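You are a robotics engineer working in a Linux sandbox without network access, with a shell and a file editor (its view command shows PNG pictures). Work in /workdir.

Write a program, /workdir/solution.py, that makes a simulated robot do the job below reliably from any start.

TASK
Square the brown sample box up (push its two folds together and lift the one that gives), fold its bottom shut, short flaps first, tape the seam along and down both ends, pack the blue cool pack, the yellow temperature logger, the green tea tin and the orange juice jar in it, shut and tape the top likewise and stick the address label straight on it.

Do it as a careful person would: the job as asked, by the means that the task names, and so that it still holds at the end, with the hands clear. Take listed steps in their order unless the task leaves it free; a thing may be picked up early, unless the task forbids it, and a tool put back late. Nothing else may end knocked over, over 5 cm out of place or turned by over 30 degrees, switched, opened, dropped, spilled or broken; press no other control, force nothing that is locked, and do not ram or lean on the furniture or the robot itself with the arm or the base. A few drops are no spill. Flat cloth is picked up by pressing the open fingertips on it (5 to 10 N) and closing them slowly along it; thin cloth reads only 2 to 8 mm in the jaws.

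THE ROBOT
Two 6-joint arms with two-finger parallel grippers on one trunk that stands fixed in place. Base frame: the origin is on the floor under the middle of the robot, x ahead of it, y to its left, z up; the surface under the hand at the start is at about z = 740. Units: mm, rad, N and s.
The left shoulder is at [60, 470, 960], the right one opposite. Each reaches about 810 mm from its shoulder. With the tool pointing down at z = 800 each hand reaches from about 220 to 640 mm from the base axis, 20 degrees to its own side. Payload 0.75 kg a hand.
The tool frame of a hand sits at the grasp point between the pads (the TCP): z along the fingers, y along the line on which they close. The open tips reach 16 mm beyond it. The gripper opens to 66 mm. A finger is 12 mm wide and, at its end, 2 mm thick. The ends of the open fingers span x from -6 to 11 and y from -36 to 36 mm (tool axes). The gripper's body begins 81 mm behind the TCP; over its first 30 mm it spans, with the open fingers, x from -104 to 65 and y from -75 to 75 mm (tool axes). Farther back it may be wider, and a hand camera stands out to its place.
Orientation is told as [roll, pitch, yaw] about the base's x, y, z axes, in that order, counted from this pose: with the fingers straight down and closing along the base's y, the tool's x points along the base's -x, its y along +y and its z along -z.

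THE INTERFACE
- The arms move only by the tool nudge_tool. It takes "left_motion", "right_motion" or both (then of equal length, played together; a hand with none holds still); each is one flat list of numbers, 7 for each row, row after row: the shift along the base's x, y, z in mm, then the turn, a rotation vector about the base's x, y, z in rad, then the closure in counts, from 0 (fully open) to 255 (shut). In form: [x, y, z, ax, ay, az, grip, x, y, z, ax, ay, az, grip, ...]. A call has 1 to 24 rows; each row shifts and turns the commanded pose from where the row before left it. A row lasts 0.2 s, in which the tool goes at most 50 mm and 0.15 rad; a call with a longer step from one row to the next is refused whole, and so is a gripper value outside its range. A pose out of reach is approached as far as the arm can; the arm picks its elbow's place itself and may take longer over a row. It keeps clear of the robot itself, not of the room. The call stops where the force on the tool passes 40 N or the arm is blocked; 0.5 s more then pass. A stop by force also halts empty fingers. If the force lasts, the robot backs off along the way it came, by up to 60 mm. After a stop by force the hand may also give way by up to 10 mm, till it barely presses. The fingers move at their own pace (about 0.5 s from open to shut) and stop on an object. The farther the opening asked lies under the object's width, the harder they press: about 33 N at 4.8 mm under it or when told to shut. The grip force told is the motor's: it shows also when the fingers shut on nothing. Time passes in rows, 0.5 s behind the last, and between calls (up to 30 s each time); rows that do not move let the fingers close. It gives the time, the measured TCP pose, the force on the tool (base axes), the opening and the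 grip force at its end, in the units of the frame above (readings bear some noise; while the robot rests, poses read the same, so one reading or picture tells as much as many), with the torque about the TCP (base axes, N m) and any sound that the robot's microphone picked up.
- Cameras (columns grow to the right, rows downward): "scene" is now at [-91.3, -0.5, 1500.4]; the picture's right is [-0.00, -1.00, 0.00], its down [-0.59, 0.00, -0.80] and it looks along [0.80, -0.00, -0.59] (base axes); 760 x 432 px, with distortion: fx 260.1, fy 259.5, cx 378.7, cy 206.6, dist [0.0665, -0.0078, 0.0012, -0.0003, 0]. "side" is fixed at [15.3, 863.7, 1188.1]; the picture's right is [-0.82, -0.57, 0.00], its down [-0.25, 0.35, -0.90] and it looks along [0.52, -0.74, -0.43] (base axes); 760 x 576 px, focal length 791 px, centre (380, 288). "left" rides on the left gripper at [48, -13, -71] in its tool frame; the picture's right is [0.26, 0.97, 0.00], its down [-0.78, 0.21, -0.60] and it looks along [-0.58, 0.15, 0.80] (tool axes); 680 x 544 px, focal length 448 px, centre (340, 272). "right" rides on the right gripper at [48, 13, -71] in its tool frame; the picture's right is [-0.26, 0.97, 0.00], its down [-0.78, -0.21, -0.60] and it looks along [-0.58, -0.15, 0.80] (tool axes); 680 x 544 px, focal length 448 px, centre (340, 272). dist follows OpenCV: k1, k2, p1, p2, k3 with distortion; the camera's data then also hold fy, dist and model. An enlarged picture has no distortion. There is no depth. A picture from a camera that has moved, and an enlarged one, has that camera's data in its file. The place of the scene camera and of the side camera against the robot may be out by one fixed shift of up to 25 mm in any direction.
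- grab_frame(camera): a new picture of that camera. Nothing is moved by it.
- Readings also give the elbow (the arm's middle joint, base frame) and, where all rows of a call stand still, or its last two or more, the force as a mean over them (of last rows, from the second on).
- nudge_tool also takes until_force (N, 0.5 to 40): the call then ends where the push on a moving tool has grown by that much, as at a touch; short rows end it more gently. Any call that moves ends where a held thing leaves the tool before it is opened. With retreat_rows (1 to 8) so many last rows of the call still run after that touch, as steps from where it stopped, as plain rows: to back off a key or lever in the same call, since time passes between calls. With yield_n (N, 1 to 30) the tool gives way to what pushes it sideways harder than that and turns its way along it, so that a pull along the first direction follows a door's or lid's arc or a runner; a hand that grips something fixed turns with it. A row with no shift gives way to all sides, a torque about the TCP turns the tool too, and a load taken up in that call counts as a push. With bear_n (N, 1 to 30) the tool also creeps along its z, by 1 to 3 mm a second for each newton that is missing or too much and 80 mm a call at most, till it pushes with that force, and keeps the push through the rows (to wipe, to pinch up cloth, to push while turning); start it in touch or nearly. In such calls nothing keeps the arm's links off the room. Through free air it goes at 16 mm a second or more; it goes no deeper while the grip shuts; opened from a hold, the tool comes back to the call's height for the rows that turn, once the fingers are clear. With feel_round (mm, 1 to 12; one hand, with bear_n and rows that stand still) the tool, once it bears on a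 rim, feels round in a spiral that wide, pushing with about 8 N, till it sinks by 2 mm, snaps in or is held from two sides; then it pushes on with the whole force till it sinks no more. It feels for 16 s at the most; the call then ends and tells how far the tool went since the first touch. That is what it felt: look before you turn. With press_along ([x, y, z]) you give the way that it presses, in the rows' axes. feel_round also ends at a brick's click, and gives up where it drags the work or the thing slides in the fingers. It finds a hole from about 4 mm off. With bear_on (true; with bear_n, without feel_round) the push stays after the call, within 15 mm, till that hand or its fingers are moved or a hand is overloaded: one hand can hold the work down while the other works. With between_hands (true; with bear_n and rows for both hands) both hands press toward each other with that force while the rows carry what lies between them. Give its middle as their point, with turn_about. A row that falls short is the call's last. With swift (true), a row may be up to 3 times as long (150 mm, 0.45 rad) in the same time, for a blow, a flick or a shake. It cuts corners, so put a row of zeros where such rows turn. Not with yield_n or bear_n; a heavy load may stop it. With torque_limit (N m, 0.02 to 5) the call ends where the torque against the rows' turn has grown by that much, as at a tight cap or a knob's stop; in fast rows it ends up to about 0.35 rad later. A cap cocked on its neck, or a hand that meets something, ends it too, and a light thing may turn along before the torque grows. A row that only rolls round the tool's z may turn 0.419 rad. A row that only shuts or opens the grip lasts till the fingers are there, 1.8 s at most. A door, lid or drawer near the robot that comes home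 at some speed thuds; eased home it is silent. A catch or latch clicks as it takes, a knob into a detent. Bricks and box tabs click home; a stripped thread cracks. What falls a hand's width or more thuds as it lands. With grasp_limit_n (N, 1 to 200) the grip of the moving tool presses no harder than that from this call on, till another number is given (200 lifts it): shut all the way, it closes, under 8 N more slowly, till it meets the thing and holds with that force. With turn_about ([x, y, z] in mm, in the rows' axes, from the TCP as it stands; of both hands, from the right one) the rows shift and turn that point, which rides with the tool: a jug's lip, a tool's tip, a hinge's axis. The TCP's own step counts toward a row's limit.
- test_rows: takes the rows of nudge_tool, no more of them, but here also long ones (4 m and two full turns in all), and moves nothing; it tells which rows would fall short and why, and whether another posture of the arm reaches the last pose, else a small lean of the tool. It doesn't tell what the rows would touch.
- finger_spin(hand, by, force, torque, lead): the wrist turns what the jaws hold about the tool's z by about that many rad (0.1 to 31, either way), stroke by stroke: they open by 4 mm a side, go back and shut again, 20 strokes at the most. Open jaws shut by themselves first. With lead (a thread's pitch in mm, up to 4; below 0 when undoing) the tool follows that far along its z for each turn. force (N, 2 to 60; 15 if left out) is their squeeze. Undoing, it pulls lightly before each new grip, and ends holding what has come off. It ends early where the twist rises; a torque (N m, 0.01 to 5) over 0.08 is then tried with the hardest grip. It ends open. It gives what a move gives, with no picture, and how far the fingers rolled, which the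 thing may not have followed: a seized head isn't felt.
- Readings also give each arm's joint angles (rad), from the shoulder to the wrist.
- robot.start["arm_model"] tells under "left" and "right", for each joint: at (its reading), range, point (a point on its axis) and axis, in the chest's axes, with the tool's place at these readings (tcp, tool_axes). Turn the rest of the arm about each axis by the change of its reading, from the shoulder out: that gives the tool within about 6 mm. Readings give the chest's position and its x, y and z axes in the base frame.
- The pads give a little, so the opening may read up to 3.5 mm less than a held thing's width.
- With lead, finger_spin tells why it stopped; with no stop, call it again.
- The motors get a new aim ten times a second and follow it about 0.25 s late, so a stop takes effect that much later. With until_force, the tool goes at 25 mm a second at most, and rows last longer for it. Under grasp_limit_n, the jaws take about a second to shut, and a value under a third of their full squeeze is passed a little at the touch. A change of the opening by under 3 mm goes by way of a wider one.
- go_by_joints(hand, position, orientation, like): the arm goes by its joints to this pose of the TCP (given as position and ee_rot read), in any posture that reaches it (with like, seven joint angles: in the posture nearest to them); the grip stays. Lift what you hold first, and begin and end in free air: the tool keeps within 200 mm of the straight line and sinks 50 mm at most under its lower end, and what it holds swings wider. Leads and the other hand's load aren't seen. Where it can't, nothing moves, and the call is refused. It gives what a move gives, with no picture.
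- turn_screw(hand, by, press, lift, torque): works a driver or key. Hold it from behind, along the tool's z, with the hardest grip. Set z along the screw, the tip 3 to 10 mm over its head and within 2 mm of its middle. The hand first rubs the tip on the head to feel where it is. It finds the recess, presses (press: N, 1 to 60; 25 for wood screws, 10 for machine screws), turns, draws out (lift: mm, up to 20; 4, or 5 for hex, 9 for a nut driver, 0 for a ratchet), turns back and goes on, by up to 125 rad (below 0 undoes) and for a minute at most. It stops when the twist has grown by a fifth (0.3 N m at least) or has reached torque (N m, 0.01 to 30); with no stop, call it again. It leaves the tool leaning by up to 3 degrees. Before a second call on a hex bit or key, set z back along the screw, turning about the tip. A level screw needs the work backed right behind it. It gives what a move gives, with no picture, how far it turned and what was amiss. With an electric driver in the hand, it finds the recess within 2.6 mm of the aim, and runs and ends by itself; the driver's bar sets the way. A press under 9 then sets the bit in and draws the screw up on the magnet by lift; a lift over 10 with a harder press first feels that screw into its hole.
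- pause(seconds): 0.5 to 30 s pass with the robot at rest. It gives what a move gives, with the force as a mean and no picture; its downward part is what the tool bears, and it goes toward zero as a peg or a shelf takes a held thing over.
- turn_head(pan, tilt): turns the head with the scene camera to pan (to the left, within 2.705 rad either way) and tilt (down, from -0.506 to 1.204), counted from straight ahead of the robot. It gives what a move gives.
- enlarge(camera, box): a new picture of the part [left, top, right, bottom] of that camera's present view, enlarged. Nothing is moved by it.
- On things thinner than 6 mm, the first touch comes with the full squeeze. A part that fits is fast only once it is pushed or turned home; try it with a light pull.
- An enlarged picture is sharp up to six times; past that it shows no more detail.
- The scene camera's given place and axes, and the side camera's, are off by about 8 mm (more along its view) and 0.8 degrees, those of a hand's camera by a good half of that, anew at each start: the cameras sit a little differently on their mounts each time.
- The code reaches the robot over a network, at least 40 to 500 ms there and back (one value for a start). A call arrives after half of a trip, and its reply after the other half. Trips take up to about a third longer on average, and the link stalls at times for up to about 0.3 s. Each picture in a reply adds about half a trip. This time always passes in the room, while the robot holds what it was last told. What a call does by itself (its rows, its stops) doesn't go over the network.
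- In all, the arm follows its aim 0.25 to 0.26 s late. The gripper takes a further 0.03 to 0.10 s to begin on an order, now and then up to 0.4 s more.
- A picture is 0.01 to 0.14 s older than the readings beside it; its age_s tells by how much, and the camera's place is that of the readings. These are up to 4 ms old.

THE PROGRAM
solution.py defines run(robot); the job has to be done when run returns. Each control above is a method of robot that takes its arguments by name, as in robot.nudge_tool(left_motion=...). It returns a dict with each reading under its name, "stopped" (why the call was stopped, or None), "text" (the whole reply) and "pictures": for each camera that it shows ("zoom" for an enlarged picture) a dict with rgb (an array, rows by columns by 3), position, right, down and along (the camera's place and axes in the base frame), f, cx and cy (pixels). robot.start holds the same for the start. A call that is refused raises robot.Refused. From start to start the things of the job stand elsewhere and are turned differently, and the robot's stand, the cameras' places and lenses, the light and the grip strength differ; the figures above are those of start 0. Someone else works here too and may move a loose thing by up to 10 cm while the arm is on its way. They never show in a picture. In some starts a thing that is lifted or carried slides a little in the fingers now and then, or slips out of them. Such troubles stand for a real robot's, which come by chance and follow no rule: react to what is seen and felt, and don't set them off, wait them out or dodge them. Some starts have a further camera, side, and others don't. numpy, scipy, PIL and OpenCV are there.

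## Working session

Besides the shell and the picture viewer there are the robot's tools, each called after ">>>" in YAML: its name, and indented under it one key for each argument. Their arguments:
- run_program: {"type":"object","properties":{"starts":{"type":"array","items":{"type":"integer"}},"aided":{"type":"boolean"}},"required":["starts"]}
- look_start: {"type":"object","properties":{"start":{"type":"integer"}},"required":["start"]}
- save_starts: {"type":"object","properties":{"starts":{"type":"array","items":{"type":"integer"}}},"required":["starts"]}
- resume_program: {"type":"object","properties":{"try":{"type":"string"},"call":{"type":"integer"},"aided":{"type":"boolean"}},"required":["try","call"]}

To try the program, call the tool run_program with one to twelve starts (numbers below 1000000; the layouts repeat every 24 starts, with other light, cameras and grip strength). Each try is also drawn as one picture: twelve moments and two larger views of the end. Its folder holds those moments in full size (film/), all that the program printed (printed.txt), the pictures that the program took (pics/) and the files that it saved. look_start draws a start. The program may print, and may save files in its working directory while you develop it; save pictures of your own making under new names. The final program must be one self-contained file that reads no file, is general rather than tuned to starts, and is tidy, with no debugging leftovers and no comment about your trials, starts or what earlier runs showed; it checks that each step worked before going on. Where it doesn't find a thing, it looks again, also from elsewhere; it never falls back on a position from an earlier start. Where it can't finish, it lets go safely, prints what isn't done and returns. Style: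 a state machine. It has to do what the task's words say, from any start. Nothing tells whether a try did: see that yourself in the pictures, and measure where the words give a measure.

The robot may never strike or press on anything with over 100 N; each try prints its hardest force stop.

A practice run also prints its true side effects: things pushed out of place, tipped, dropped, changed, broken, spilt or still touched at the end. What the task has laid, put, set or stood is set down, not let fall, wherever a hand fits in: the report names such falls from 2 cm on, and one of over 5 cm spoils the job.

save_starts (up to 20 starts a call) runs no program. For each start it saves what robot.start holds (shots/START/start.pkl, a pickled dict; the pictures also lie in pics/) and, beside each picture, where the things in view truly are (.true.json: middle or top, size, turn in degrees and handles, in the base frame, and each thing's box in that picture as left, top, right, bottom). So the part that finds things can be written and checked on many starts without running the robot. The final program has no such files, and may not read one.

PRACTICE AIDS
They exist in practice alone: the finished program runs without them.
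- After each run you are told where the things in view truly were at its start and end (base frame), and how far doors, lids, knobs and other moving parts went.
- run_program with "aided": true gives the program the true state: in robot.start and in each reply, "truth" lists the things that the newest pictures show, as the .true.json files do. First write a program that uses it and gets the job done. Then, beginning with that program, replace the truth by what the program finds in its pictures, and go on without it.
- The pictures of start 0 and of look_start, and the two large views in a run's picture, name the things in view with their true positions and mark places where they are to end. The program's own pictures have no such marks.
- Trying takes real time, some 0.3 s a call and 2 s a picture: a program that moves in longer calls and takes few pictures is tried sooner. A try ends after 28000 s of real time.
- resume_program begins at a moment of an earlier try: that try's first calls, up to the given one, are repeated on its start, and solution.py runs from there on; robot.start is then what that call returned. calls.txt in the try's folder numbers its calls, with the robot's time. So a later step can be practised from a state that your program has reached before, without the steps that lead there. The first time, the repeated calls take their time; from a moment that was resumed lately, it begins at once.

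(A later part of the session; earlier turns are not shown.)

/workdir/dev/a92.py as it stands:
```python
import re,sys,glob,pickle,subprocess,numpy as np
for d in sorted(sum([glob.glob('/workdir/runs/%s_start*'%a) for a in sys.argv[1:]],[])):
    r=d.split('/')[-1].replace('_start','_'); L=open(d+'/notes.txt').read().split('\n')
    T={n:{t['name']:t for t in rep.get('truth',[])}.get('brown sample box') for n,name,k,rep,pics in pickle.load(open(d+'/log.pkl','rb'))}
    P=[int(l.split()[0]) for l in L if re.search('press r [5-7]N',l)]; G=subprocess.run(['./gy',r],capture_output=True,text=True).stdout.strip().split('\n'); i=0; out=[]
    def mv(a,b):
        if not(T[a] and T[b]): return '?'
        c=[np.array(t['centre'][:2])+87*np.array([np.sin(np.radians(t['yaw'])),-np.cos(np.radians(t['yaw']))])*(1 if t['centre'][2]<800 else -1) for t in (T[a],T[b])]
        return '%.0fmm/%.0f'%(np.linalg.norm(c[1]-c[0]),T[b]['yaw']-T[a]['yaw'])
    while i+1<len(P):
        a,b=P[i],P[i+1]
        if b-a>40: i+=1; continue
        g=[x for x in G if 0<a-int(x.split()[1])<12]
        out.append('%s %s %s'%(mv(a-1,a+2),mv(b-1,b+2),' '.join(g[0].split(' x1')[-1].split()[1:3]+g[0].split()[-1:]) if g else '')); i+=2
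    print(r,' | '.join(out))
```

>>> run_program:
  starts: [152,155,156,157,158,159,160,161,162,163,164,165]
  aided: true

```text
start 152: the program ran to its end; ended at 982 s after 544 calls; force stops 0; side effects: none; picture: runs/081_start152/film.png
truly, at the start (base frame, mm): brown sample box middle [490.0, 112.0, 742.0], turned -87.0 degrees; blue cool pack middle [638.0, 383.0, 752.0], turned 141.0 degrees; brown sample box inside top [446.0, 110.0, 828.0], turned -87.0 degrees; yellow temperature logger middle [373.0, 544.0, 750.0], turned -116.0 degrees; green tea tin middle [300.0, 356.0, 760.0], turned 54.0 degrees; orange juice jar middle [521.0, 368.0, 770.0], turned 168.0 degrees; address label middle [407.0, -496.0, 815.0], turned -55.0 degrees; brown sample box back bottom flap middle [405.0, -62.0, 752.0], turned to 0.0 degrees (shut 90.0, open 0.0); brown sample box right bottom flap middle [411.0, -97.0, 745.0], turned to -0.0 degrees (shut 90.0, open 0.0); brown sample box front bottom flap middle [396.0, 107.0, 742.0], turned to 0.0 degrees (shut 90.0, open 0.0); brown sample box left bottom flap middle [398.0, 143.0, 749.0], turned to 0.0 degrees (shut 90.0, open 0.0); brown sample box back wall middle [499.0, -57.0, 752.0], turned to 178.0 degrees (shut 90.0, open 0.0); brown sample box left wall middle [488.0, 147.0, 749.0], turned to 2.0 degrees (shut 90.0, open 0.0); brown sample box back top flap middle [593.0, -52.0, 752.0], turned to 0.0 degrees (shut 90.0, open 0.0); brown sample box front top flap middle [584.0, 117.0, 742.0], turned to 0.0 degrees (shut 90.0, open 0.0); brown sample box left top flap middle [578.0, 152.0, 749.0], turned to 0.0 degrees (shut 90.0, open 0.0)
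truly, at the end (base frame, mm): brown sample box middle [409.0, 49.0, 792.0], turned -34.0 degrees; blue cool pack middle [356.0, -28.0, 759.0], turned 146.0 degrees; brown sample box inside top [361.0, -23.0, 748.0], turned -34.0 degrees; yellow temperature logger middle [354.0, -28.0, 781.0], turned -33.0 degrees; orange juice jar middle [324.0, -73.0, 774.0], turned 147.0 degrees; address label middle [334.0, -57.0, 845.0], turned -124.0 degrees; label feeder middle [428.0, -481.0, 777.0], turned -55.0 degrees; red tape gun middle [455.0, -266.0, 769.0], turned -8.0 degrees
truly, parts that move: brown sample box back bottom flap turns from 90 (shut) to 0 (open) degrees: 0 at the start, 0 to 90.4 on the way, 90 at the end; brown sample box right bottom flap turns from 90 (shut) to 0 (open) degrees: -0 at the start, -0 to 158.6 on the way, 89.7 at the end; brown sample box front bottom flap turns from 90 (shut) to 0 (open) degrees: 0 at the start, 0 to 90.4 on the way, 90 at the end; brown sample box left bottom flap turns from 90 (shut) to 0 (open) degrees: 0 at the start, 0 to 159 on the way, 89.7 at the end; brown sample box back wall turns from 90 (shut) to 0 (open) degrees: 178 at the start, 45 to 178 on the way, 90.1 at the end; brown sample box left wall turns from 90 (shut) to 0 (open) degrees: 2 at the start, 2 to 135 on the way, 89.9 at the end; brown sample box back top flap turns from 90 (shut) to 0 (open) degrees: 0 at the start, -71.2 to 90.4 on the way, 90.3 at the end; brown sample box front top flap turns from 90 (shut) to 0 (open) degrees: 0 at the start, -69 to 90.4 on the way, 90.2 at the end
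hang q 0.86 b 44 askew -1.3
label q 1.0 [-4.2  2.7 -0.4]
The parcel is done.
ended in done top call 544
real 1471 cpu 44

start 155: the program ran to its end; ended at 1292 s after 578 calls; force stops 0; side effects: none; picture: runs/081_start155/film.png
truly, at the start (base frame, mm): brown sample box middle [515.0, 170.0, 742.0], turned -90.0 degrees; blue cool pack middle [514.0, 537.0, 752.0], turned 71.0 degrees; brown sample box inside top [470.0, 170.0, 828.0], turned -90.0 degrees; yellow temperature logger middle [685.0, 375.0, 750.0], turned 176.0 degrees; green tea tin middle [347.0, 464.0, 760.0], turned 50.0 degrees; orange juice jar middle [407.0, 548.0, 770.0], turned 35.0 degrees; address label middle [510.0, -390.0, 815.0], turned -90.0 degrees; brown sample box back bottom flap middle [421.0, 0.0, 752.0], turned to 0.0 degrees (shut 90.0, open 0.0); brown sample box right bottom flap middle [425.0, -35.0, 745.0], turned to -0.0 degrees (shut 90.0, open 0.0); brown sample box back wall middle [515.0, 0.0, 752.0], turned to 178.0 degrees (shut 90.0, open 0.0); brown sample box front bottom flap middle [421.0, 170.0, 742.0], turned to 0.0 degrees (shut 90.0, open 0.0); brown sample box left bottom flap middle [425.0, 205.0, 749.0], turned to 0.0 degrees (shut 90.0, open 0.0); brown sample box back top flap middle [609.0, 0.0, 752.0], turned to 0.0 degrees (shut 90.0, open 0.0); brown sample box left wall middle [515.0, 205.0, 749.0], turned to 2.0 degrees (shut 90.0, open 0.0); red tape gun middle [524.0, -233.0, 769.0], turned 5.0 degrees; brown sample box front top flap middle [609.0, 170.0, 742.0], turned to 0.0 degrees (shut 90.0, open 0.0)
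truly, at the end (base frame, mm): brown sample box middle [451.0, 67.0, 792.0], turned -44.0 degrees; blue cool pack middle [386.0, 1.0, 759.0], turned -44.0 degrees; brown sample box inside top [391.0, 5.0, 748.0], turned -44.0 degrees; yellow temperature logger middle [382.0, 0.0, 781.0], turned 133.0 degrees; green tea tin middle [432.0, 46.0, 763.0], turned 139.0 degrees; orange juice jar middle [347.0, -40.0, 774.0], turned 136.0 degrees; address label middle [360.0, -26.0, 845.0], turned -133.0 degrees; label feeder middle [537.0, -390.0, 777.0], turned -90.0 degrees
truly, parts that move: brown sample box back bottom flap turns from 90 (shut) to 0 (open) degrees: 0 at the start, 0 to 90.4 on the way, 90 at the end; brown sample box right bottom flap turns from 90 (shut) to 0 (open) degrees: -0 at the start, -0 to 158.8 on the way, 89.7 at the end; brown sample box back wall turns from 90 (shut) to 0 (open) degrees: 178 at the start, 45 to 178 on the way, 90.8 at the end; brown sample box front bottom flap turns from 90 (shut) to 0 (open) degrees: 0 at the start, 0 to 90.4 on the way, 90 at the end; brown sample box left bottom flap turns from 90 (shut) to 0 (open) degrees: 0 at the start, 0 to 158.9 on the way, 89.7 at the end; brown sample box back top flap turns from 90 (shut) to 0 (open) degrees: 0 at the start, -70.9 to 90.4 on the way, 90.3 at the end; brown sample box left wall turns from 90 (shut) to 0 (open) degrees: 2 at the start, 2 to 135 on the way, 89.2 at the end; brown sample box front top flap turns from 90 (shut) to 0 (open) degrees: 0 at the start, -72 to 90.3 on the way, 90.2 at the end
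hang q 0.83 b 45 askew -1.3
label q 1.0 [-3.5  0.7  0.1]
The parcel is done.
ended in done top call 578 TQ r tape t far 10.9;
real 1564 cpu 41

start 156: the program ran to its end; ended at 1015 s after 528 calls; force stops 0; side effects: none; picture: runs/081_start156/film.png
truly, at the start (base frame, mm): brown sample box middle [407.0, 57.0, 742.0], turned -85.0 degrees; blue cool pack middle [559.0, 401.0, 752.0], turned 108.0 degrees; brown sample box inside top [363.0, 53.0, 828.0], turned -85.0 degrees; yellow temperature logger middle [384.0, 381.0, 750.0], turned 86.0 degrees; green tea tin middle [322.0, 268.0, 760.0], turned 70.0 degrees; orange juice jar middle [424.0, 273.0, 770.0], turned -56.0 degrees; address label middle [490.0, -531.0, 815.0], turned -97.0 degrees; brown sample box back bottom flap middle [328.0, -120.0, 752.0], turned to 0.0 degrees (shut 90.0, open 0.0); brown sample box front bottom flap middle [313.0, 49.0, 742.0], turned to 0.0 degrees (shut 90.0, open 0.0); brown sample box back wall middle [422.0, -112.0, 752.0], turned to 178.0 degrees (shut 90.0, open 0.0); brown sample box left bottom flap middle [314.0, 84.0, 749.0], turned to 0.0 degrees (shut 90.0, open 0.0); brown sample box left wall middle [404.0, 92.0, 749.0], turned to 2.0 degrees (shut 90.0, open 0.0); brown sample box back top flap middle [515.0, -104.0, 752.0], turned to 0.0 degrees (shut 90.0, open 0.0); brown sample box front top flap middle [500.0, 65.0, 742.0], turned to 0.0 degrees (shut 90.0, open 0.0); brown sample box left top flap middle [494.0, 100.0, 749.0], turned to 0.0 degrees (shut 90.0, open 0.0); red tape gun middle [410.0, -310.0, 769.0], turned 25.0 degrees
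truly, at the end (base frame, mm): brown sample box middle [414.0, 41.0, 792.0], turned -35.0 degrees; blue cool pack middle [363.0, -40.0, 759.0], turned 144.0 degrees; brown sample box inside top [365.0, -31.0, 748.0], turned -35.0 degrees; yellow temperature logger middle [351.0, -41.0, 781.0], turned 138.0 degrees; green tea tin middle [399.0, 12.0, 763.0], turned -95.0 degrees; orange juice jar middle [327.0, -82.0, 774.0], turned -35.0 degrees; address label middle [342.0, -67.0, 845.0], turned -124.0 degrees; label feeder middle [516.0, -534.0, 777.0], turned -97.0 degrees; red tape gun middle [406.0, -316.0, 769.0], turned 31.0 degrees
truly, parts that move: brown sample box back bottom flap turns from 90 (shut) to 0 (open) degrees: 0 at the start, 0 to 90.4 on the way, 90 at the end; brown sample box front bottom flap turns from 90 (shut) to 0 (open) degrees: 0 at the start, 0 to 90.4 on the way, 90 at the end; brown sample box back wall turns from 90 (shut) to 0 (open) degrees: 178 at the start, 45 to 178 on the way, 90.2 at the end; brown sample box left bottom flap turns from 90 (shut) to 0 (open) degrees: 0 at the start, 0 to 158.9 on the way, 89.7 at the end; brown sample box left wall turns from 90 (shut) to 0 (open) degrees: 2 at the start, 2 to 135 on the way, 89.8 at the end; brown sample box back top flap turns from 90 (shut) to 0 (open) degrees: 0 at the start, -70.1 to 90.3 on the way, 90.3 at the end; brown sample box front top flap turns from 90 (shut) to 0 (open) degrees: 0 at the start, -72.5 to 90.3 on the way, 90.2 at the end; brown sample box left top flap turns from 90 (shut) to 0 (open) degrees: 0 at the start, 0 to 158.9 on the way, 90 at the end
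hang q 0.87 b 60 askew 0.0
label q 1.0 [0.6 2.2 0.8]
The parcel is done.
ended in done top call 528
real 1450 cpu 43

start 157: the program ran to its end; ended at 1100 s after 533 calls; force stops 0; side effects: none; picture: runs/081_start157/film.png
truly, at the start (base frame, mm): brown sample box middle [404.0, 100.0, 742.0], turned -83.0 degrees; blue cool pack middle [604.0, 321.0, 752.0], turned 36.0 degrees; brown sample box inside top [360.0, 94.0, 828.0], turned -83.0 degrees; yellow temperature logger middle [480.0, 380.0, 750.0], turned 111.0 degrees; green tea tin middle [400.0, 324.0, 760.0], turned 171.0 degrees; orange juice jar middle [445.0, 502.0, 770.0], turned 46.0 degrees; address label middle [490.0, -491.0, 815.0], turned -58.0 degrees; brown sample box back bottom flap middle [331.0, -80.0, 752.0], turned to 0.0 degrees (shut 90.0, open 0.0); brown sample box back wall middle [424.0, -69.0, 752.0], turned to 178.0 degrees (shut 90.0, open 0.0); brown sample box front bottom flap middle [311.0, 88.0, 742.0], turned to 0.0 degrees (shut 90.0, open 0.0); brown sample box back top flap middle [518.0, -58.0, 752.0], turned to 0.0 degrees (shut 90.0, open 0.0); brown sample box left bottom flap middle [311.0, 124.0, 749.0], turned to 0.0 degrees (shut 90.0, open 0.0); brown sample box left wall middle [400.0, 134.0, 749.0], turned to 2.0 degrees (shut 90.0, open 0.0); brown sample box front top flap middle [497.0, 111.0, 742.0], turned to 0.0 degrees (shut 90.0, open 0.0); brown sample box left top flap middle [489.0, 145.0, 749.0], turned to 0.0 degrees (shut 90.0, open 0.0); red tape gun middle [580.0, -279.0, 769.0], turned 2.0 degrees
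truly, at the end (base frame, mm): brown sample box middle [415.0, 59.0, 792.0], turned -44.0 degrees; blue cool pack middle [352.0, -9.0, 759.0], turned -44.0 degrees; brown sample box inside top [355.0, -3.0, 748.0], turned -44.0 degrees; yellow temperature logger middle [350.0, -10.0, 781.0], turned 135.0 degrees; green tea tin middle [396.0, 38.0, 763.0], turned -38.0 degrees; orange juice jar middle [312.0, -49.0, 774.0], turned 136.0 degrees; address label middle [321.0, -37.0, 845.0], turned -133.0 degrees; label feeder middle [512.0, -478.0, 777.0], turned -58.0 degrees
truly, parts that move: brown sample box back bottom flap turns from 90 (shut) to 0 (open) degrees: 0 at the start, 0 to 90.3 on the way, 90 at the end; brown sample box back wall turns from 90 (shut) to 0 (open) degrees: 178 at the start, 45 to 178 on the way, 90.5 at the end; brown sample box front bottom flap turns from 90 (shut) to 0 (open) degrees: 0 at the start, 0 to 90.3 on the way, 90 at the end; brown sample box back top flap turns from 90 (shut) to 0 (open) degrees: 0 at the start, -70.6 to 90.4 on the way, 90.3 at the end; brown sample box left bottom flap turns from 90 (shut) to 0 (open) degrees: 0 at the start, 0 to 158.8 on the way, 89.7 at the end; brown sample box left wall turns from 90 (shut) to 0 (open) degrees: 2 at the start, 2 to 135 on the way, 89.5 at the end; brown sample box front top flap turns from 90 (shut) to 0 (open) degrees: 0 at the start, -67 to 90.3 on the way, 90.2 at the end; brown sample box left top flap turns from 90 (shut) to 0 (open) degrees: 0 at the start, 0 to 159 on the way, 90 at the end
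hang q 0.88 b 60 askew -0.7
label q 1.0 [-1.6 -3.   0.3]
The parcel is done.
ended in done top call 533
real 1502 cpu 36

start 158: the program ran to its end; ended at 1078 s after 553 calls; force stops 0; side effects: none; picture: runs/081_start158/film.png
truly, at the start (base frame, mm): brown sample box middle [350.0, 217.0, 742.0], turned -58.0 degrees; blue cool pack middle [540.0, 480.0, 752.0], turned 76.0 degrees; brown sample box inside top [312.0, 194.0, 828.0], turned -58.0 degrees; yellow temperature logger middle [440.0, 443.0, 750.0], turned 107.0 degrees; green tea tin middle [314.0, 599.0, 760.0], turned -9.0 degrees; orange juice jar middle [339.0, 448.0, 770.0], turned 114.0 degrees; address label middle [345.0, -342.0, 815.0], turned -118.0 degrees; brown sample box back bottom flap middle [359.0, 23.0, 752.0], turned to 0.0 degrees (shut 90.0, open 0.0); brown sample box back wall middle [439.0, 72.0, 752.0], turned to 178.0 degrees (shut 90.0, open 0.0); brown sample box front bottom flap middle [270.0, 168.0, 742.0], turned to 0.0 degrees (shut 90.0, open 0.0); brown sample box back top flap middle [519.0, 122.0, 752.0], turned to 0.0 degrees (shut 90.0, open 0.0); red tape gun middle [476.0, -155.0, 769.0], turned 8.0 degrees; brown sample box left bottom flap middle [255.0, 200.0, 749.0], turned to 0.0 degrees (shut 90.0, open 0.0); brown sample box left wall middle [332.0, 247.0, 749.0], turned to 2.0 degrees (shut 90.0, open 0.0); brown sample box left top flap middle [408.0, 294.0, 749.0], turned to 0.0 degrees (shut 90.0, open 0.0); brown sample box front top flap middle [430.0, 266.0, 742.0], turned to 0.0 degrees (shut 90.0, open 0.0)
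truly, at the end (base frame, mm): brown sample box middle [404.0, 111.0, 792.0], turned -43.0 degrees; blue cool pack middle [343.0, 43.0, 759.0], turned -41.0 degrees; brown sample box inside top [344.0, 48.0, 748.0], turned -43.0 degrees; yellow temperature logger middle [342.0, 40.0, 781.0], turned -43.0 degrees; green tea tin middle [385.0, 89.0, 763.0], turned 118.0 degrees; orange juice jar middle [303.0, 2.0, 774.0], turned -132.0 degrees; address label middle [317.0, 14.0, 845.0], turned -133.0 degrees; label feeder middle [369.0, -354.0, 777.0], turned -118.0 degrees
truly, parts that move: brown sample box back bottom flap turns from 90 (shut) to 0 (open) degrees: 0 at the start, 0 to 90.3 on the way, 90 at the end; brown sample box back wall turns from 90 (shut) to 0 (open) degrees: 178 at the start, 45 to 178 on the way, 90.2 at the end; brown sample box front bottom flap turns from 90 (shut) to 0 (open) degrees: 0 at the start, 0 to 90.4 on the way, 90 at the end; brown sample box back top flap turns from 90 (shut) to 0 (open) degrees: 0 at the start, -69.8 to 90.4 on the way, 90.3 at the end; brown sample box left bottom flap turns from 90 (shut) to 0 (open) degrees: 0 at the start, 0 to 159 on the way, 89.7 at the end; brown sample box left wall turns from 90 (shut) to 0 (open) degrees: 2 at the start, 2 to 135 on the way, 89.8 at the end; brown sample box left top flap turns from 90 (shut) to 0 (open) degrees: 0 at the start, 0 to 159.3 on the way, 90 at the end; brown sample box front top flap turns from 90 (shut) to 0 (open) degrees: 0 at the start, -70.8 to 90.4 on the way, 90.2 at the end
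hang q 0.85 b 90 askew -2.5
label q 1.0 [2.6 1.4 0.3]
The parcel is done.
ended in done top call 553 TQ r square_up l far 10.3; r tape b far 10.6; r tape b near 11.0; r tape t far 11.0; r tape t near 10.9;
real 1530 cpu 44

start 159: the program ran to its end; ended at 1296 s after 654 calls; force stops 0; side effects: none; picture: runs/081_start159/film.png
truly, at the start (base frame, mm): brown sample box middle [433.0, 134.0, 742.0], turned -78.0 degrees; blue cool pack middle [486.0, 399.0, 752.0], turned -65.0 degrees; brown sample box inside top [389.0, 125.0, 828.0], turned -78.0 degrees; yellow temperature logger middle [694.0, 358.0, 750.0], turned -162.0 degrees; green tea tin middle [391.0, 453.0, 760.0], turned 7.0 degrees; orange juice jar middle [503.0, 521.0, 770.0], turned -28.0 degrees; address label middle [397.0, -408.0, 815.0], turned -114.0 degrees; brown sample box back bottom flap middle [375.0, -52.0, 752.0], turned to 0.0 degrees (shut 90.0, open 0.0); brown sample box back wall middle [467.0, -33.0, 752.0], turned to 178.0 degrees (shut 90.0, open 0.0); brown sample box front bottom flap middle [341.0, 115.0, 742.0], turned to 0.0 degrees (shut 90.0, open 0.0); brown sample box left bottom flap middle [337.0, 150.0, 749.0], turned to 0.0 degrees (shut 90.0, open 0.0); brown sample box back top flap middle [558.0, -14.0, 752.0], turned to 0.0 degrees (shut 90.0, open 0.0); brown sample box left wall middle [426.0, 168.0, 749.0], turned to 2.0 degrees (shut 90.0, open 0.0); brown sample box front top flap middle [525.0, 152.0, 742.0], turned to 0.0 degrees (shut 90.0, open 0.0); red tape gun middle [547.0, -198.0, 769.0], turned -5.0 degrees; brown sample box left top flap middle [514.0, 186.0, 749.0], turned to 0.0 degrees (shut 90.0,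 open 0.0)
truly, at the end (base frame, mm): brown sample box middle [440.0, 74.0, 792.0], turned -44.0 degrees; blue cool pack middle [375.0, 7.0, 759.0], turned -44.0 degrees; brown sample box inside top [380.0, 11.0, 748.0], turned -44.0 degrees; yellow temperature logger middle [376.0, 6.0, 781.0], turned 136.0 degrees; green tea tin middle [421.0, 52.0, 763.0], turned 166.0 degrees; orange juice jar middle [336.0, -35.0, 774.0], turned 136.0 degrees; address label middle [349.0, -22.0, 845.0], turned -133.0 degrees; label feeder middle [421.0, -419.0, 777.0], turned -114.0 degrees
truly, parts that move: brown sample box back bottom flap turns from 90 (shut) to 0 (open) degrees: 0 at the start, 0 to 90.3 on the way, 90 at the end; brown sample box back wall turns from 90 (shut) to 0 (open) degrees: 178 at the start, 45 to 178 on the way, 90 at the end; brown sample box front bottom flap turns from 90 (shut) to 0 (open) degrees: 0 at the start, 0 to 90.4 on the way, 90 at the end; brown sample box left bottom flap turns from 90 (shut) to 0 (open) degrees: 0 at the start, 0 to 158.8 on the way, 89.7 at the end; brown sample box back top flap turns from 90 (shut) to 0 (open) degrees: 0 at the start, -72.8 to 90.4 on the way, 90.3 at the end; brown sample box left wall turns from 90 (shut) to 0 (open) degrees: 2 at the start, 2 to 135 on the way, 90 at the end; brown sample box front top flap turns from 90 (shut) to 0 (open) degrees: 0 at the start, -71.4 to 90.4 on the way, 90.2 at the end; brown sample box left top flap turns from 90 (shut) to 0 (open) degrees: 0 at the start, 0 to 158.9 on the way, 90 at the end
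237 Trouble in check_tape: the tape has gaps
hang q 0.87 b 75 askew 0.4
label q 1.0 [ 0.1 -0.6  0.6]
The parcel is done.
ended in done top call 654 TQ r tape b near 10.6; r tape t far 10.9; r tape t near 10.2;
real 1638 cpu 48

start 160: the program ran to its end; ended at 983 s after 524 calls; force stops 0; side effects: none; picture: runs/081_start160/film.png
truly, at the start (base frame, mm): brown sample box middle [395.0, 181.0, 742.0], turned -91.0 degrees; blue cool pack middle [480.0, 355.0, 752.0], turned 9.0 degrees; brown sample box inside top [351.0, 181.0, 828.0], turned -91.0 degrees; yellow temperature logger middle [657.0, 423.0, 750.0], turned 55.0 degrees; green tea tin middle [463.0, 456.0, 760.0], turned -178.0 degrees; orange juice jar middle [363.0, 521.0, 770.0], turned -33.0 degrees; address label middle [554.0, -466.0, 815.0], turned -73.0 degrees; brown sample box back bottom flap middle [300.0, 12.0, 752.0], turned to 0.0 degrees (shut 90.0, open 0.0); brown sample box back wall middle [394.0, 11.0, 752.0], turned to 178.0 degrees (shut 90.0, open 0.0); brown sample box front bottom flap middle [301.0, 182.0, 742.0], turned to 0.0 degrees (shut 90.0, open 0.0); brown sample box left bottom flap middle [306.0, 217.0, 749.0], turned to 0.0 degrees (shut 90.0, open 0.0); brown sample box back top flap middle [487.0, 10.0, 752.0], turned to 0.0 degrees (shut 90.0, open 0.0); brown sample box left wall middle [396.0, 216.0, 749.0], turned to 2.0 degrees (shut 90.0, open 0.0); brown sample box front top flap middle [489.0, 180.0, 742.0], turned to 0.0 degrees (shut 90.0, open 0.0); brown sample box left top flap middle [485.0, 215.0, 749.0], turned to 0.0 degrees (shut 90.0, open 0.0); red tape gun middle [494.0, -243.0, 769.0], turned 19.0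 degrees
truly, at the end (base frame, mm): brown sample box middle [401.0, 50.0, 792.0], turned -34.0 degrees; blue cool pack middle [350.0, -28.0, 759.0], turned -35.0 degrees; brown sample box inside top [352.0, -21.0, 748.0], turned -34.0 degrees; yellow temperature logger middle [349.0, -30.0, 781.0], turned -39.0 degrees; green tea tin middle [387.0, 24.0, 763.0], turned -22.0 degrees; orange juice jar middle [319.0, -75.0, 774.0], turned 56.0 degrees; address label middle [323.0, -57.0, 845.0], turned -123.0 degrees; label feeder middle [579.0, -458.0, 777.0], turned -73.0 degrees
truly, parts that move: brown sample box back bottom flap turns from 90 (shut) to 0 (open) degrees: 0 at the start, 0 to 90.3 on the way, 90 at the end; brown sample box back wall turns from 90 (shut) to 0 (open) degrees: 178 at the start, 45 to 178 on the way, 90.2 at the end; brown sample box front bottom flap turns from 90 (shut) to 0 (open) degrees: 0 at the start, 0 to 90.3 on the way, 90 at the end; brown sample box left bottom flap turns from 90 (shut) to 0 (open) degrees: 0 at the start, 0 to 158.8 on the way, 89.7 at the end; brown sample box back top flap turns from 90 (shut) to 0 (open) degrees: 0 at the start, -71.2 to 90.3 on the way, 90.3 at the end; brown sample box left wall turns from 90 (shut) to 0 (open) degrees: 2 at the start, 2 to 135 on the way, 89.8 at the end; brown sample box front top flap turns from 90 (shut) to 0 (open) degrees: 0 at the start, -69.4 to 90.3 on the way, 90.2 at the end; brown sample box left top flap turns from 90 (shut) to 0 (open) degrees: 0 at the start, 0 to 159.2 on the way, 90 at the end
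hang q 0.88 b 44 askew -1.3
label q 1.0 [-4.8 -0.6  0.7]
The parcel is done.
ended in done top call 524
real 1450 cpu 37

start 161: the program ran to its end; ended at 1051 s after 554 calls; force stops 0; side effects: none; picture: runs/081_start161/film.png
truly, at the start (base frame, mm): brown sample box middle [451.0, 75.0, 742.0], turned -95.0 degrees; blue cool pack middle [580.0, 315.0, 752.0], turned 75.0 degrees; brown sample box inside top [407.0, 80.0, 828.0], turned -95.0 degrees; yellow temperature logger middle [391.0, 275.0, 750.0], turned -92.0 degrees; green tea tin middle [412.0, 361.0, 760.0], turned -170.0 degrees; orange juice jar middle [476.0, 283.0, 770.0], turned -148.0 degrees; address label middle [499.0, -523.0, 815.0], turned -94.0 degrees; brown sample box back bottom flap middle [341.0, -85.0, 752.0], turned to 0.0 degrees (shut 90.0, open 0.0); brown sample box back wall middle [435.0, -94.0, 752.0], turned to 178.0 degrees (shut 90.0, open 0.0); brown sample box back top flap middle [528.0, -103.0, 752.0], turned to 0.0 degrees (shut 90.0, open 0.0); brown sample box front bottom flap middle [358.0, 84.0, 742.0], turned to 0.0 degrees (shut 90.0, open 0.0); red tape gun middle [431.0, -296.0, 769.0], turned 10.0 degrees; brown sample box left bottom flap middle [365.0, 119.0, 749.0], turned to 0.0 degrees (shut 90.0, open 0.0); brown sample box left wall middle [454.0, 110.0, 749.0], turned to 2.0 degrees (shut 90.0, open 0.0); brown sample box front top flap middle [544.0, 66.0, 742.0], turned to 0.0 degrees (shut 90.0, open 0.0); brown sample box left top flap middle [544.0, 102.0, 749.0], turned to 0.0 degrees (shut 90.0, open 0.0)
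truly, at the end (base frame, mm): brown sample box middle [413.0, 56.0, 792.0], turned -34.0 degrees; blue cool pack middle [361.0, -22.0, 759.0], turned 146.0 degrees; brown sample box inside top [365.0, -16.0, 748.0], turned -34.0 degrees; yellow temperature logger middle [360.0, -22.0, 781.0], turned -34.0 degrees; green tea tin middle [397.0, 33.0, 763.0], turned -11.0 degrees; orange juice jar middle [329.0, -68.0, 774.0], turned 146.0 degrees; address label middle [343.0, -54.0, 845.0], turned -124.0 degrees; label feeder middle [525.0, -525.0, 777.0], turned -94.0 degrees; red tape gun middle [429.0, -291.0, 769.0], turned 10.0 degrees
truly, parts that move: brown sample box back bottom flap turns from 90 (shut) to 0 (open) degrees: 0 at the start, 0 to 90.3 on the way, 90 at the end; brown sample box back wall turns from 90 (shut) to 0 (open) degrees: 178 at the start, 45 to 178 on the way, 89.9 at the end; brown sample box back top flap turns from 90 (shut) to 0 (open) degrees: 0 at the start, -70.1 to 90.3 on the way, 90.3 at the end; brown sample box front bottom flap turns from 90 (shut) to 0 (open) degrees: 0 at the start, 0 to 90.3 on the way, 90 at the end; brown sample box left bottom flap turns from 90 (shut) to 0 (open) degrees: 0 at the start, 0 to 158.8 on the way, 89.7 at the end; brown sample box left wall turns from 90 (shut) to 0 (open) degrees: 2 at the start, 2 to 135 on the way, 90.1 at the end; brown sample box front top flap turns from 90 (shut) to 0 (open) degrees: 0 at the start, -69.3 to 90.4 on the way, 90.2 at the end; brown sample box left top flap turns from 90 (shut) to 0 (open) degrees: 0 at the start, 0 to 159.3 on the way, 90 at the end
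hang q 0.88 b 60 askew -0.8
label q 1.0 [ 2.1  0.9 -0.5]
The parcel is done.
ended in done top call 554
real 1416 cpu 40

start 162: the program ran to its end; ended at 1164 s after 553 calls; force stops 0; side effects: none; picture: runs/081_start162/film.png
truly, at the start (base frame, mm): brown sample box middle [362.0, 69.0, 742.0], turned -59.0 degrees; blue cool pack middle [463.0, 279.0, 752.0], turned 38.0 degrees; brown sample box inside top [323.0, 45.0, 828.0], turned -59.0 degrees; yellow temperature logger middle [319.0, 331.0, 750.0], turned 52.0 degrees; green tea tin middle [432.0, 402.0, 760.0], turned -108.0 degrees; orange juice jar middle [596.0, 369.0, 770.0], turned 11.0 degrees; address label middle [366.0, -494.0, 815.0], turned -111.0 degrees; brown sample box back bottom flap middle [369.0, -125.0, 752.0], turned to 0.0 degrees (shut 90.0, open 0.0); brown sample box back wall middle [450.0, -77.0, 752.0], turned to 178.0 degrees (shut 90.0, open 0.0); brown sample box front bottom flap middle [281.0, 20.0, 742.0], turned to 0.0 degrees (shut 90.0, open 0.0); brown sample box left bottom flap middle [267.0, 52.0, 749.0], turned to 0.0 degrees (shut 90.0, open 0.0); brown sample box left wall middle [343.0, 99.0, 749.0], turned to 2.0 degrees (shut 90.0, open 0.0); brown sample box back top flap middle [530.0, -28.0, 752.0], turned to 0.0 degrees (shut 90.0, open 0.0); brown sample box front top flap middle [442.0, 117.0, 742.0], turned to 0.0 degrees (shut 90.0, open 0.0); brown sample box left top flap middle [420.0, 145.0, 749.0], turned to 0.0 degrees (shut 90.0, open 0.0); red tape gun middle [469.0, -336.0, 769.0], turned -1.0 degrees
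truly, at the end (base frame, mm): brown sample box middle [406.0, 28.0, 792.0], turned -43.0 degrees; blue cool pack middle [343.0, -40.0, 759.0], turned -43.0 degrees; brown sample box inside top [348.0, -36.0, 748.0], turned -43.0 degrees; yellow temperature logger middle [343.0, -41.0, 781.0], turned 132.0 degrees; green tea tin middle [386.0, 8.0, 763.0], turned 48.0 degrees; orange juice jar middle [305.0, -81.0, 774.0], turned -133.0 degrees; address label middle [313.0, -70.0, 845.0], turned -133.0 degrees; label feeder middle [390.0, -504.0, 777.0], turned -111.0 degrees; red tape gun middle [474.0, -336.0, 769.0], turned 1.0 degrees
truly, parts that move: brown sample box back bottom flap turns from 90 (shut) to 0 (open) degrees: 0 at the start, 0 to 90.4 on the way, 90 at the end; brown sample box back wall turns from 90 (shut) to 0 (open) degrees: 178 at the start, 45 to 178 on the way, 89.7 at the end; brown sample box front bottom flap turns from 90 (shut) to 0 (open) degrees: 0 at the start, 0 to 90.4 on the way, 90 at the end; brown sample box left bottom flap turns from 90 (shut) to 0 (open) degrees: 0 at the start, 0 to 158.7 on the way, 89.7 at the end; brown sample box left wall turns from 90 (shut) to 0 (open) degrees: 2 at the start, 2 to 135 on the way, 90.3 at the end; brown sample box back top flap turns from 90 (shut) to 0 (open) degrees: 0 at the start, -70.1 to 90.4 on the way, 90.3 at the end; brown sample box front top flap turns from 90 (shut) to 0 (open) degrees: 0 at the start, -68.1 to 90.4 on the way, 90.2 at the end; brown sample box left top flap turns from 90 (shut) to 0 (open) degrees: 0 at the start, 0 to 159 on the way, 90 at the end
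hang q 0.87 b 60 askew -0.9
label q 1.0 [-2.5 -3.8 -0.4]
The parcel is done.
ended in done top call 553
real 1609 cpu 41

start 163: the program ran to its end; ended at 1017 s after 555 calls; force stops 0; side effects: none; picture: runs/081_start163/film.png
truly, at the start (base frame, mm): brown sample box middle [486.0, 201.0, 742.0], turned -93.0 degrees; blue cool pack middle [469.0, 426.0, 752.0], turned 11.0 degrees; brown sample box inside top [441.0, 204.0, 828.0], turned -93.0 degrees; yellow temperature logger middle [431.0, 553.0, 750.0], turned -42.0 degrees; green tea tin middle [322.0, 418.0, 760.0], turned -174.0 degrees; orange juice jar middle [327.0, 545.0, 770.0], turned 144.0 degrees; address label middle [373.0, -418.0, 815.0], turned -63.0 degrees; brown sample box back bottom flap middle [383.0, 36.0, 752.0], turned to 0.0 degrees (shut 90.0, open 0.0); brown sample box right bottom flap middle [385.0, 1.0, 745.0], turned to -0.0 degrees (shut 90.0, open 0.0); brown sample box back wall middle [477.0, 32.0, 752.0], turned to 178.0 degrees (shut 90.0, open 0.0); brown sample box front bottom flap middle [392.0, 206.0, 742.0], turned to 0.0 degrees (shut 90.0, open 0.0); red tape gun middle [411.0, -199.0, 769.0], turned -8.0 degrees; brown sample box left bottom flap middle [398.0, 241.0, 749.0], turned to 0.0 degrees (shut 90.0, open 0.0); brown sample box back top flap middle [571.0, 27.0, 752.0], turned to 0.0 degrees (shut 90.0, open 0.0); brown sample box left wall middle [488.0, 236.0, 749.0], turned to 2.0 degrees (shut 90.0, open 0.0); brown sample box front top flap middle [580.0, 197.0, 742.0], turned to 0.0 degrees (shut 90.0, open 0.0)
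truly, at the end (base frame, mm): brown sample box middle [411.0, 127.0, 792.0], turned -44.0 degrees; blue cool pack middle [349.0, 59.0, 759.0], turned -43.0 degrees; brown sample box inside top [351.0, 65.0, 748.0], turned -44.0 degrees; yellow temperature logger middle [345.0, 57.0, 781.0], turned -43.0 degrees; green tea tin middle [394.0, 104.0, 763.0], turned 131.0 degrees; orange juice jar middle [308.0, 19.0, 774.0], turned -134.0 degrees; address label middle [321.0, 32.0, 845.0], turned -134.0 degrees; label feeder middle [396.0, -406.0, 777.0], turned -63.0 degrees; brown sample box left top flap middle [294.0, 119.0, 839.0], turned to 90.0 degrees (shut 90.0, open 0.0); brown sample box left wall middle [263.0, 149.0, 792.0], turned to 89.9 degrees (shut 90.0, open 0.0)
truly, parts that move: brown sample box back bottom flap turns from 90 (shut) to 0 (open) degrees: 0 at the start, 0 to 90.4 on the way, 90 at the end; brown sample box right bottom flap turns from 90 (shut) to 0 (open) degrees: -0 at the start, -0 to 159 on the way, 89.7 at the end; brown sample box back wall turns from 90 (shut) to 0 (open) degrees: 178 at the start, 45 to 178 on the way, 90.1 at the end; brown sample box front bottom flap turns from 90 (shut) to 0 (open) degrees: 0 at the start, 0 to 90.4 on the way, 90 at the end; brown sample box left bottom flap turns from 90 (shut) to 0 (open) degrees: 0 at the start, 0 to 158.9 on the way, 89.7 at the end; brown sample box back top flap turns from 90 (shut) to 0 (open) degrees: 0 at the start, -69.8 to 90.3 on the way, 90.3 at the end; brown sample box left wall turns from 90 (shut) to 0 (open) degrees: 2 at the start, 2 to 135 on the way, 89.9 at the end; brown sample box front top flap turns from 90 (shut) to 0 (open) degrees: 0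 at the start, -72.4 to 90.3 on the way, 90.2 at the end
hang q 0.83 b 44 askew -2.3
label q 1.0 [ 0.4  0.8 -0.6]
The parcel is done.
ended in done top call 555 TQ r square_up l far 10.8; r tape b far 10.6; r tape b near 10.8; r tape t far 11.1; r tape t near 10.9;
real 1449 cpu 42

start 164: the program ran to its end; ended at 1158 s after 623 calls; force stops 0; side effects: none; picture: runs/081_start164/film.png
truly, at the start (base frame, mm): brown sample box middle [415.0, 20.0, 742.0], turned -90.0 degrees; blue cool pack middle [495.0, 310.0, 752.0], turned -104.0 degrees; brown sample box inside top [370.0, 20.0, 828.0], turned -90.0 degrees; yellow temperature logger middle [399.0, 330.0, 750.0], turned -90.0 degrees; green tea tin middle [407.0, 213.0, 760.0], turned 166.0 degrees; orange juice jar middle [250.0, 317.0, 770.0], turned -123.0 degrees; address label middle [410.0, -540.0, 815.0], turned -90.0 degrees; brown sample box back bottom flap middle [321.0, -150.0, 752.0], turned to 0.0 degrees (shut 90.0, open 0.0); brown sample box back wall middle [415.0, -150.0, 752.0], turned to 178.0 degrees (shut 90.0, open 0.0); brown sample box front bottom flap middle [321.0, 20.0, 742.0], turned to 0.0 degrees (shut 90.0, open 0.0); brown sample box left bottom flap middle [325.0, 55.0, 749.0], turned to 0.0 degrees (shut 90.0, open 0.0); brown sample box left wall middle [415.0, 55.0, 749.0], turned to 2.0 degrees (shut 90.0, open 0.0); brown sample box back top flap middle [509.0, -150.0, 752.0], turned to 0.0 degrees (shut 90.0, open 0.0); brown sample box front top flap middle [509.0, 20.0, 742.0], turned to 0.0 degrees (shut 90.0, open 0.0); brown sample box left top flap middle [505.0, 55.0, 749.0], turned to 0.0 degrees (shut 90.0, open 0.0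); red tape gun middle [424.0, -383.0, 769.0], turned 5.0 degrees
truly, at the end (base frame, mm): brown sample box middle [405.0, 46.0, 792.0], turned -35.0 degrees; blue cool pack middle [353.0, -32.0, 759.0], turned -34.0 degrees; brown sample box inside top [356.0, -26.0, 748.0], turned -35.0 degrees; yellow temperature logger middle [351.0, -33.0, 781.0], turned -36.0 degrees; green tea tin middle [392.0, 20.0, 763.0], turned -31.0 degrees; orange juice jar middle [320.0, -78.0, 774.0], turned -125.0 degrees; address label middle [335.0, -63.0, 845.0], turned -125.0 degrees; label feeder middle [436.0, -540.0, 777.0], turned -90.0 degrees; red tape gun middle [426.0, -383.0, 769.0], turned 4.0 degrees
truly, parts that move: brown sample box back bottom flap turns from 90 (shut) to 0 (open) degrees: 0 at the start, 0 to 90.4 on the way, 90 at the end; brown sample box back wall turns from 90 (shut) to 0 (open) degrees: 178 at the start, 45 to 178 on the way, 90 at the end; brown sample box front bottom flap turns from 90 (shut) to 0 (open) degrees: 0 at the start, 0 to 90.4 on the way, 90 at the end; brown sample box left bottom flap turns from 90 (shut) to 0 (open) degrees: 0 at the start, 0 to 158.7 on the way, 89.7 at the end; brown sample box left wall turns from 90 (shut) to 0 (open) degrees: 2 at the start, 2 to 135 on the way, 90 at the end; brown sample box back top flap turns from 90 (shut) to 0 (open) degrees: 0 at the start, -69.7 to 90.4 on the way, 90.3 at the end; brown sample box front top flap turns from 90 (shut) to 0 (open) degrees: 0 at the start, -69.1 to 90.4 on the way, 90.2 at the end; brown sample box left top flap turns from 90 (shut) to 0 (open) degrees: 0 at the start, 0 to 159.1 on the way, 90 at the end
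214 Trouble in check_tape: the tape has gaps
hang q 0.90 b 60 askew -0.9
label q 1.0 [ 3.4  2.7 -0.4]
The parcel is done.
ended in done top call 623 TQ r tape b near 10.3;
real 1534 cpu 43

start 165: the program ran to its end; ended at 968 s after 522 calls; force stops 0; side effects: none; picture: runs/081_start165/film.png
truly, at the start (base frame, mm): brown sample box middle [470.0, 47.0, 742.0], turned -114.0 degrees; blue cool pack middle [642.0, 286.0, 752.0], turned -85.0 degrees; brown sample box inside top [430.0, 65.0, 828.0], turned -114.0 degrees; yellow temperature logger middle [323.0, 392.0, 750.0], turned 102.0 degrees; green tea tin middle [502.0, 277.0, 760.0], turned -164.0 degrees; orange juice jar middle [401.0, 258.0, 770.0], turned -20.0 degrees; address label middle [519.0, -567.0, 815.0], turned -83.0 degrees; brown sample box back bottom flap middle [316.0, -71.0, 752.0], turned to 0.0 degrees (shut 90.0, open 0.0); brown sample box back wall middle [402.0, -109.0, 752.0], turned to 178.0 degrees (shut 90.0, open 0.0); brown sample box back top flap middle [488.0, -146.0, 752.0], turned to 0.0 degrees (shut 90.0, open 0.0); brown sample box front bottom flap middle [384.0, 85.0, 742.0], turned to 0.0 degrees (shut 90.0, open 0.0); brown sample box left bottom flap middle [402.0, 115.0, 749.0], turned to 0.0 degrees (shut 90.0, open 0.0); brown sample box left wall middle [485.0, 79.0, 749.0], turned to 2.0 degrees (shut 90.0, open 0.0); brown sample box front top flap middle [556.0, 9.0, 742.0], turned to 0.0 degrees (shut 90.0, open 0.0); brown sample box left top flap middle [567.0, 43.0, 749.0], turned to 0.0 degrees (shut 90.0, open 0.0); red tape gun middle [550.0, -379.0, 769.0], turned -10.0 degrees
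truly, at the end (base frame, mm): brown sample box middle [400.0, 42.0, 792.0], turned -35.0 degrees; blue cool pack middle [343.0, -34.0, 759.0], turned -36.0 degrees; brown sample box inside top [350.0, -29.0, 748.0], turned -35.0 degrees; yellow temperature logger middle [345.0, -36.0, 781.0], turned 141.0 degrees; green tea tin middle [381.0, 21.0, 763.0], turned -30.0 degrees; orange juice jar middle [312.0, -79.0, 774.0], turned -35.0 degrees; address label middle [323.0, -65.0, 845.0], turned -125.0 degrees; label feeder middle [545.0, -564.0, 777.0], turned -83.0 degrees; red tape gun middle [553.0, -378.0, 769.0], turned -9.0 degrees
truly, parts that move: brown sample box back bottom flap turns from 90 (shut) to 0 (open) degrees: 0 at the start, 0 to 90.3 on the way, 90 at the end; brown sample box back wall turns from 90 (shut) to 0 (open) degrees: 178 at the start, 45 to 178 on the way, 90.1 at the end; brown sample box back top flap turns from 90 (shut) to 0 (open) degrees: 0 at the start, -71.8 to 90.3 on the way, 90.3 at the end; brown sample box front bottom flap turns from 90 (shut) to 0 (open) degrees: 0 at the start, 0 to 90.3 on the way, 90 at the end; brown sample box left bottom flap turns from 90 (shut) to 0 (open) degrees: 0 at the start, 0 to 159.2 on the way, 89.7 at the end; brown sample box left wall turns from 90 (shut) to 0 (open) degrees: 2 at the start, 2 to 135 on the way, 89.9 at the end; brown sample box front top flap turns from 90 (shut) to 0 (open) degrees: 0 at the start, -70 to 90.3 on the way, 90.2 at the end; brown sample box left top flap turns from 90 (shut) to 0 (open) degrees: 0 at the start, 0 to 159.1 on the way, 90 at the end
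hang q 0.88 b 60 askew -0.8
label q 1.0 [-1.8 -0.3  0. ]
The parcel is done.
ended in done top call 522
real 1391 cpu 37
```

```bash
cd /workdir && cp -r src src_081 && python3 dev/a102.py 081 | cut -c1-220; python3 dev/a92.py 081 | cut -c1-200
```

```text
081_152 b swivel  1.7 true nan zoff -0.6 | p -5   5/ -2 | p -3   2/  0 | p -3   3/  2 | p -1  -3/  0 ############
081_152 t swivel  2.4 true nan zoff  0.1 | p -5   4/ -4 | p -3  -1/ -2 | p -3  -1/ -3 | p -3  -4/ -5 ############
081_155 b swivel  2.6 true nan zoff  1.5 | p -5   5/  0 | p -3   1/  1 | p -3   0/  1 | p -3  -3/ -1 ############
081_155 t swivel  3.4 true nan zoff  1.8 | p -7   6/ -1 | p -5   0/ -3 | p -5   0/ -2 | p -5  -2/ -3 ############
081_156 b swivel  2.1 true nan zoff  0.8 | p -4   6/  3 | p -2   2/  5 | p -2   2/  6 | p -1  -2/  5 ############
081_156 t swivel  3.5 true nan zoff  2.6 | p -6   5/  1 | p -3  -2/  0 | p -3  -2/  3 | p -2  -5/  3 ############
081_157 b swivel  0.9 true nan zoff  1.0 | p -3   6/  4 | p -1   4/  6 | p -2   3/  4 | p -1   0/  4 ############
081_157 t swivel  1.3 true nan zoff  1.0 | p -2   3/  2 | p -1   1/  5 | p -1   1/  4 | p -1  -4/  1 ############
081_158 b swivel  5.5 true nan zoff  3.2 | p -7   1/  1 | p -6  -0/  4 | p -6   2/  4 | p -5  -2/  5 ############
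081_158 t swivel  6.4 true nan zoff  3.6 | p -9   6/  2 | p -7  -2/  1 | p -7  -1/  2 | p -5  -3/  5 ############
081_159 b swivel 15.8 true nan zoff  5.5 | p-16   5/ 11 | p-14   0/ 10 | p-15  -0/  8 | p-14  -3/  6 ############
081_159 b swivel 12.8 true nan zoff  5.0 | p-14   4/  7 | p-12   0/  8 | p-12  -1/  6 | p-12  -3/  5 ############
081_159 t swivel  2.0 true nan zoff  3.1 | p -4   6/  4 | p -2   1/  6 | p -2  -1/  4 | p -0  -4/  4 ############
081_160 b swivel  1.7 true nan zoff -2.7 | p -3   5/  1 | p -2   2/  2 | p -2   2/  1 | p -1  -2/  3 ############
081_160 t swivel  4.5 true nan zoff -2.0 | p -5   5/  1 | p -4  -1/  1 | p -4  -0/  2 | p -3  -3/  3 ############
081_161 b swivel  4.7 true nan zoff  2.6 | p -7   4/  2 | p -6   2/  5 | p -6   0/  2 | p -5  -1/  1 ############
081_161 t swivel 10.1 true nan zoff  5.1 | p-11   4/  7 | p -9   0/  9 | p -8  -2/ 10 | p -9  -4/  5 ############
081_162 b swivel  3.2 true nan zoff -1.7 | p -5   4/ -0 | p -3  -0/  3 | p -2   0/  5 | p -2  -0/  6 ############
081_162 t swivel  7.6 true nan zoff -0.4 | p -6   6/ 11 | p -4  -1/ 10 | p -5  -1/  9 | p -4  -2/ 12 ############
081_163 b swivel  3.4 true nan zoff  0.3 | p -6   7/  2 | p -4   2/  2 | p -5  -0/ -0 | p -4  -1/  1 ############
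081_163 t swivel  3.2 true nan zoff  0.3 | p -5   8/  3 | p -3   3/  5 | p -3   1/  5 | p -2  -1/  6 ############
081_164 b swivel  6.5 true nan zoff  1.3 | p -8   5/  1 | p -6   1/  5 | p -6  -2/  3 | p -5  -1/  5 ############
081_164 b swivel  9.5 true nan zoff  1.1 | p-10   4/  5 | p -9   1/  8 | p -7  -4/  7 | p -9  -0/  6 ############
081_164 t swivel  6.5 true nan zoff  1.7 | p -7   5/  5 | p -5  -0/  9 | p -5  -2/  7 | p -5  -2/  7 ############
081_165 b swivel  2.3 true nan zoff  1.4 | p -5   7/  2 | p -3   3/  6 | p -4   3/  3 | p -2  -1/  4 ############
081_165 t swivel  2.8 true nan zoff  1.8 | p -4   6/  5 | p -3   1/  5 | p -3   1/  6 | p -2  -3/  5 ############
081_152 0mm/0 1mm/0 w-17:y-10/-9* w-43:y-3/-9* ### | 0mm/0 3mm/0 w-19:y-5/-9* w-56:y2/-9** ###
081_155 1mm/0 1mm/0 w-11:y-12/-11* w-41:y-7/-12* ### | 0mm/0 2mm/0 w-16:y-6/-9* w-52:y-1/-10** ###
081_156 1mm/0 1mm/0 w-27:y0/-9* w-51:y7/-8* ### | 0mm/0 1mm/0 w-35:y6/-8* w-70:y12/-8** ###
081_157 1mm/0 0mm/0 w-15:y5/-4* w-42:y12/-5* ### | 0mm/0 0mm/0 w-26:y4/-8* w-62:y7/-9** ###
081_158 1mm/0 1mm/1 w-23:y-7/-7* w-49:y-0/-7* ### | 0mm/0 2mm/0 w-33:y-1/-8* w-51:y2/-9* ###
081_159 1mm/0 0mm/0 w-19:y16/-2 w-46:y26/-1 ... | 1mm/0 0mm/0 w-23:y11/-5* w-46:y16/-6* ### | 1mm/0 1mm/0 w-21:y7/-7* w-60:y10/-7** ###
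081_160 0mm/0 1mm/0 w-23:y-9/-12* w-51:y-1/-11* ### | 0mm/0 0mm/0 w-25:y5/-9* w-61:y12/-8** ###
081_161 0mm/0 7mm/4 w-15:y-10/-11* w-44:y-3/-10* ### | 0mm/0 2mm/1 w-25:y6/-9* w-61:y13/-9** ###
081_162 0mm/0 0mm/0 w-22:y1/-6 w-52:y9/-5* ### | 0mm/0 1mm/0 w-15:y12/-4* w-47:y19/-4* ###
081_163 0mm/0 2mm/0 w-20:y-8/-7 w-49:y-2/-8* ### | 0mm/0 0mm/0 w-22:y6/-8* w-44:y11/-7* ###
081_164 0mm/0 0mm/0 w7:y-10/-7 w6:y-9/-8 ... | 0mm/0 0mm/0 w-24:y6/-8* w-49:y12/-8* ### | 0mm/0 1mm/0 w-25:y2/-8* w-57:y8/-8* ###
081_165 1mm/0 4mm/2 w-26:y-2/-8 w-52:y6/-7* ### | 0mm/0 0mm/0 w-26:y8/-8* w-61:y11/-9** ###
```

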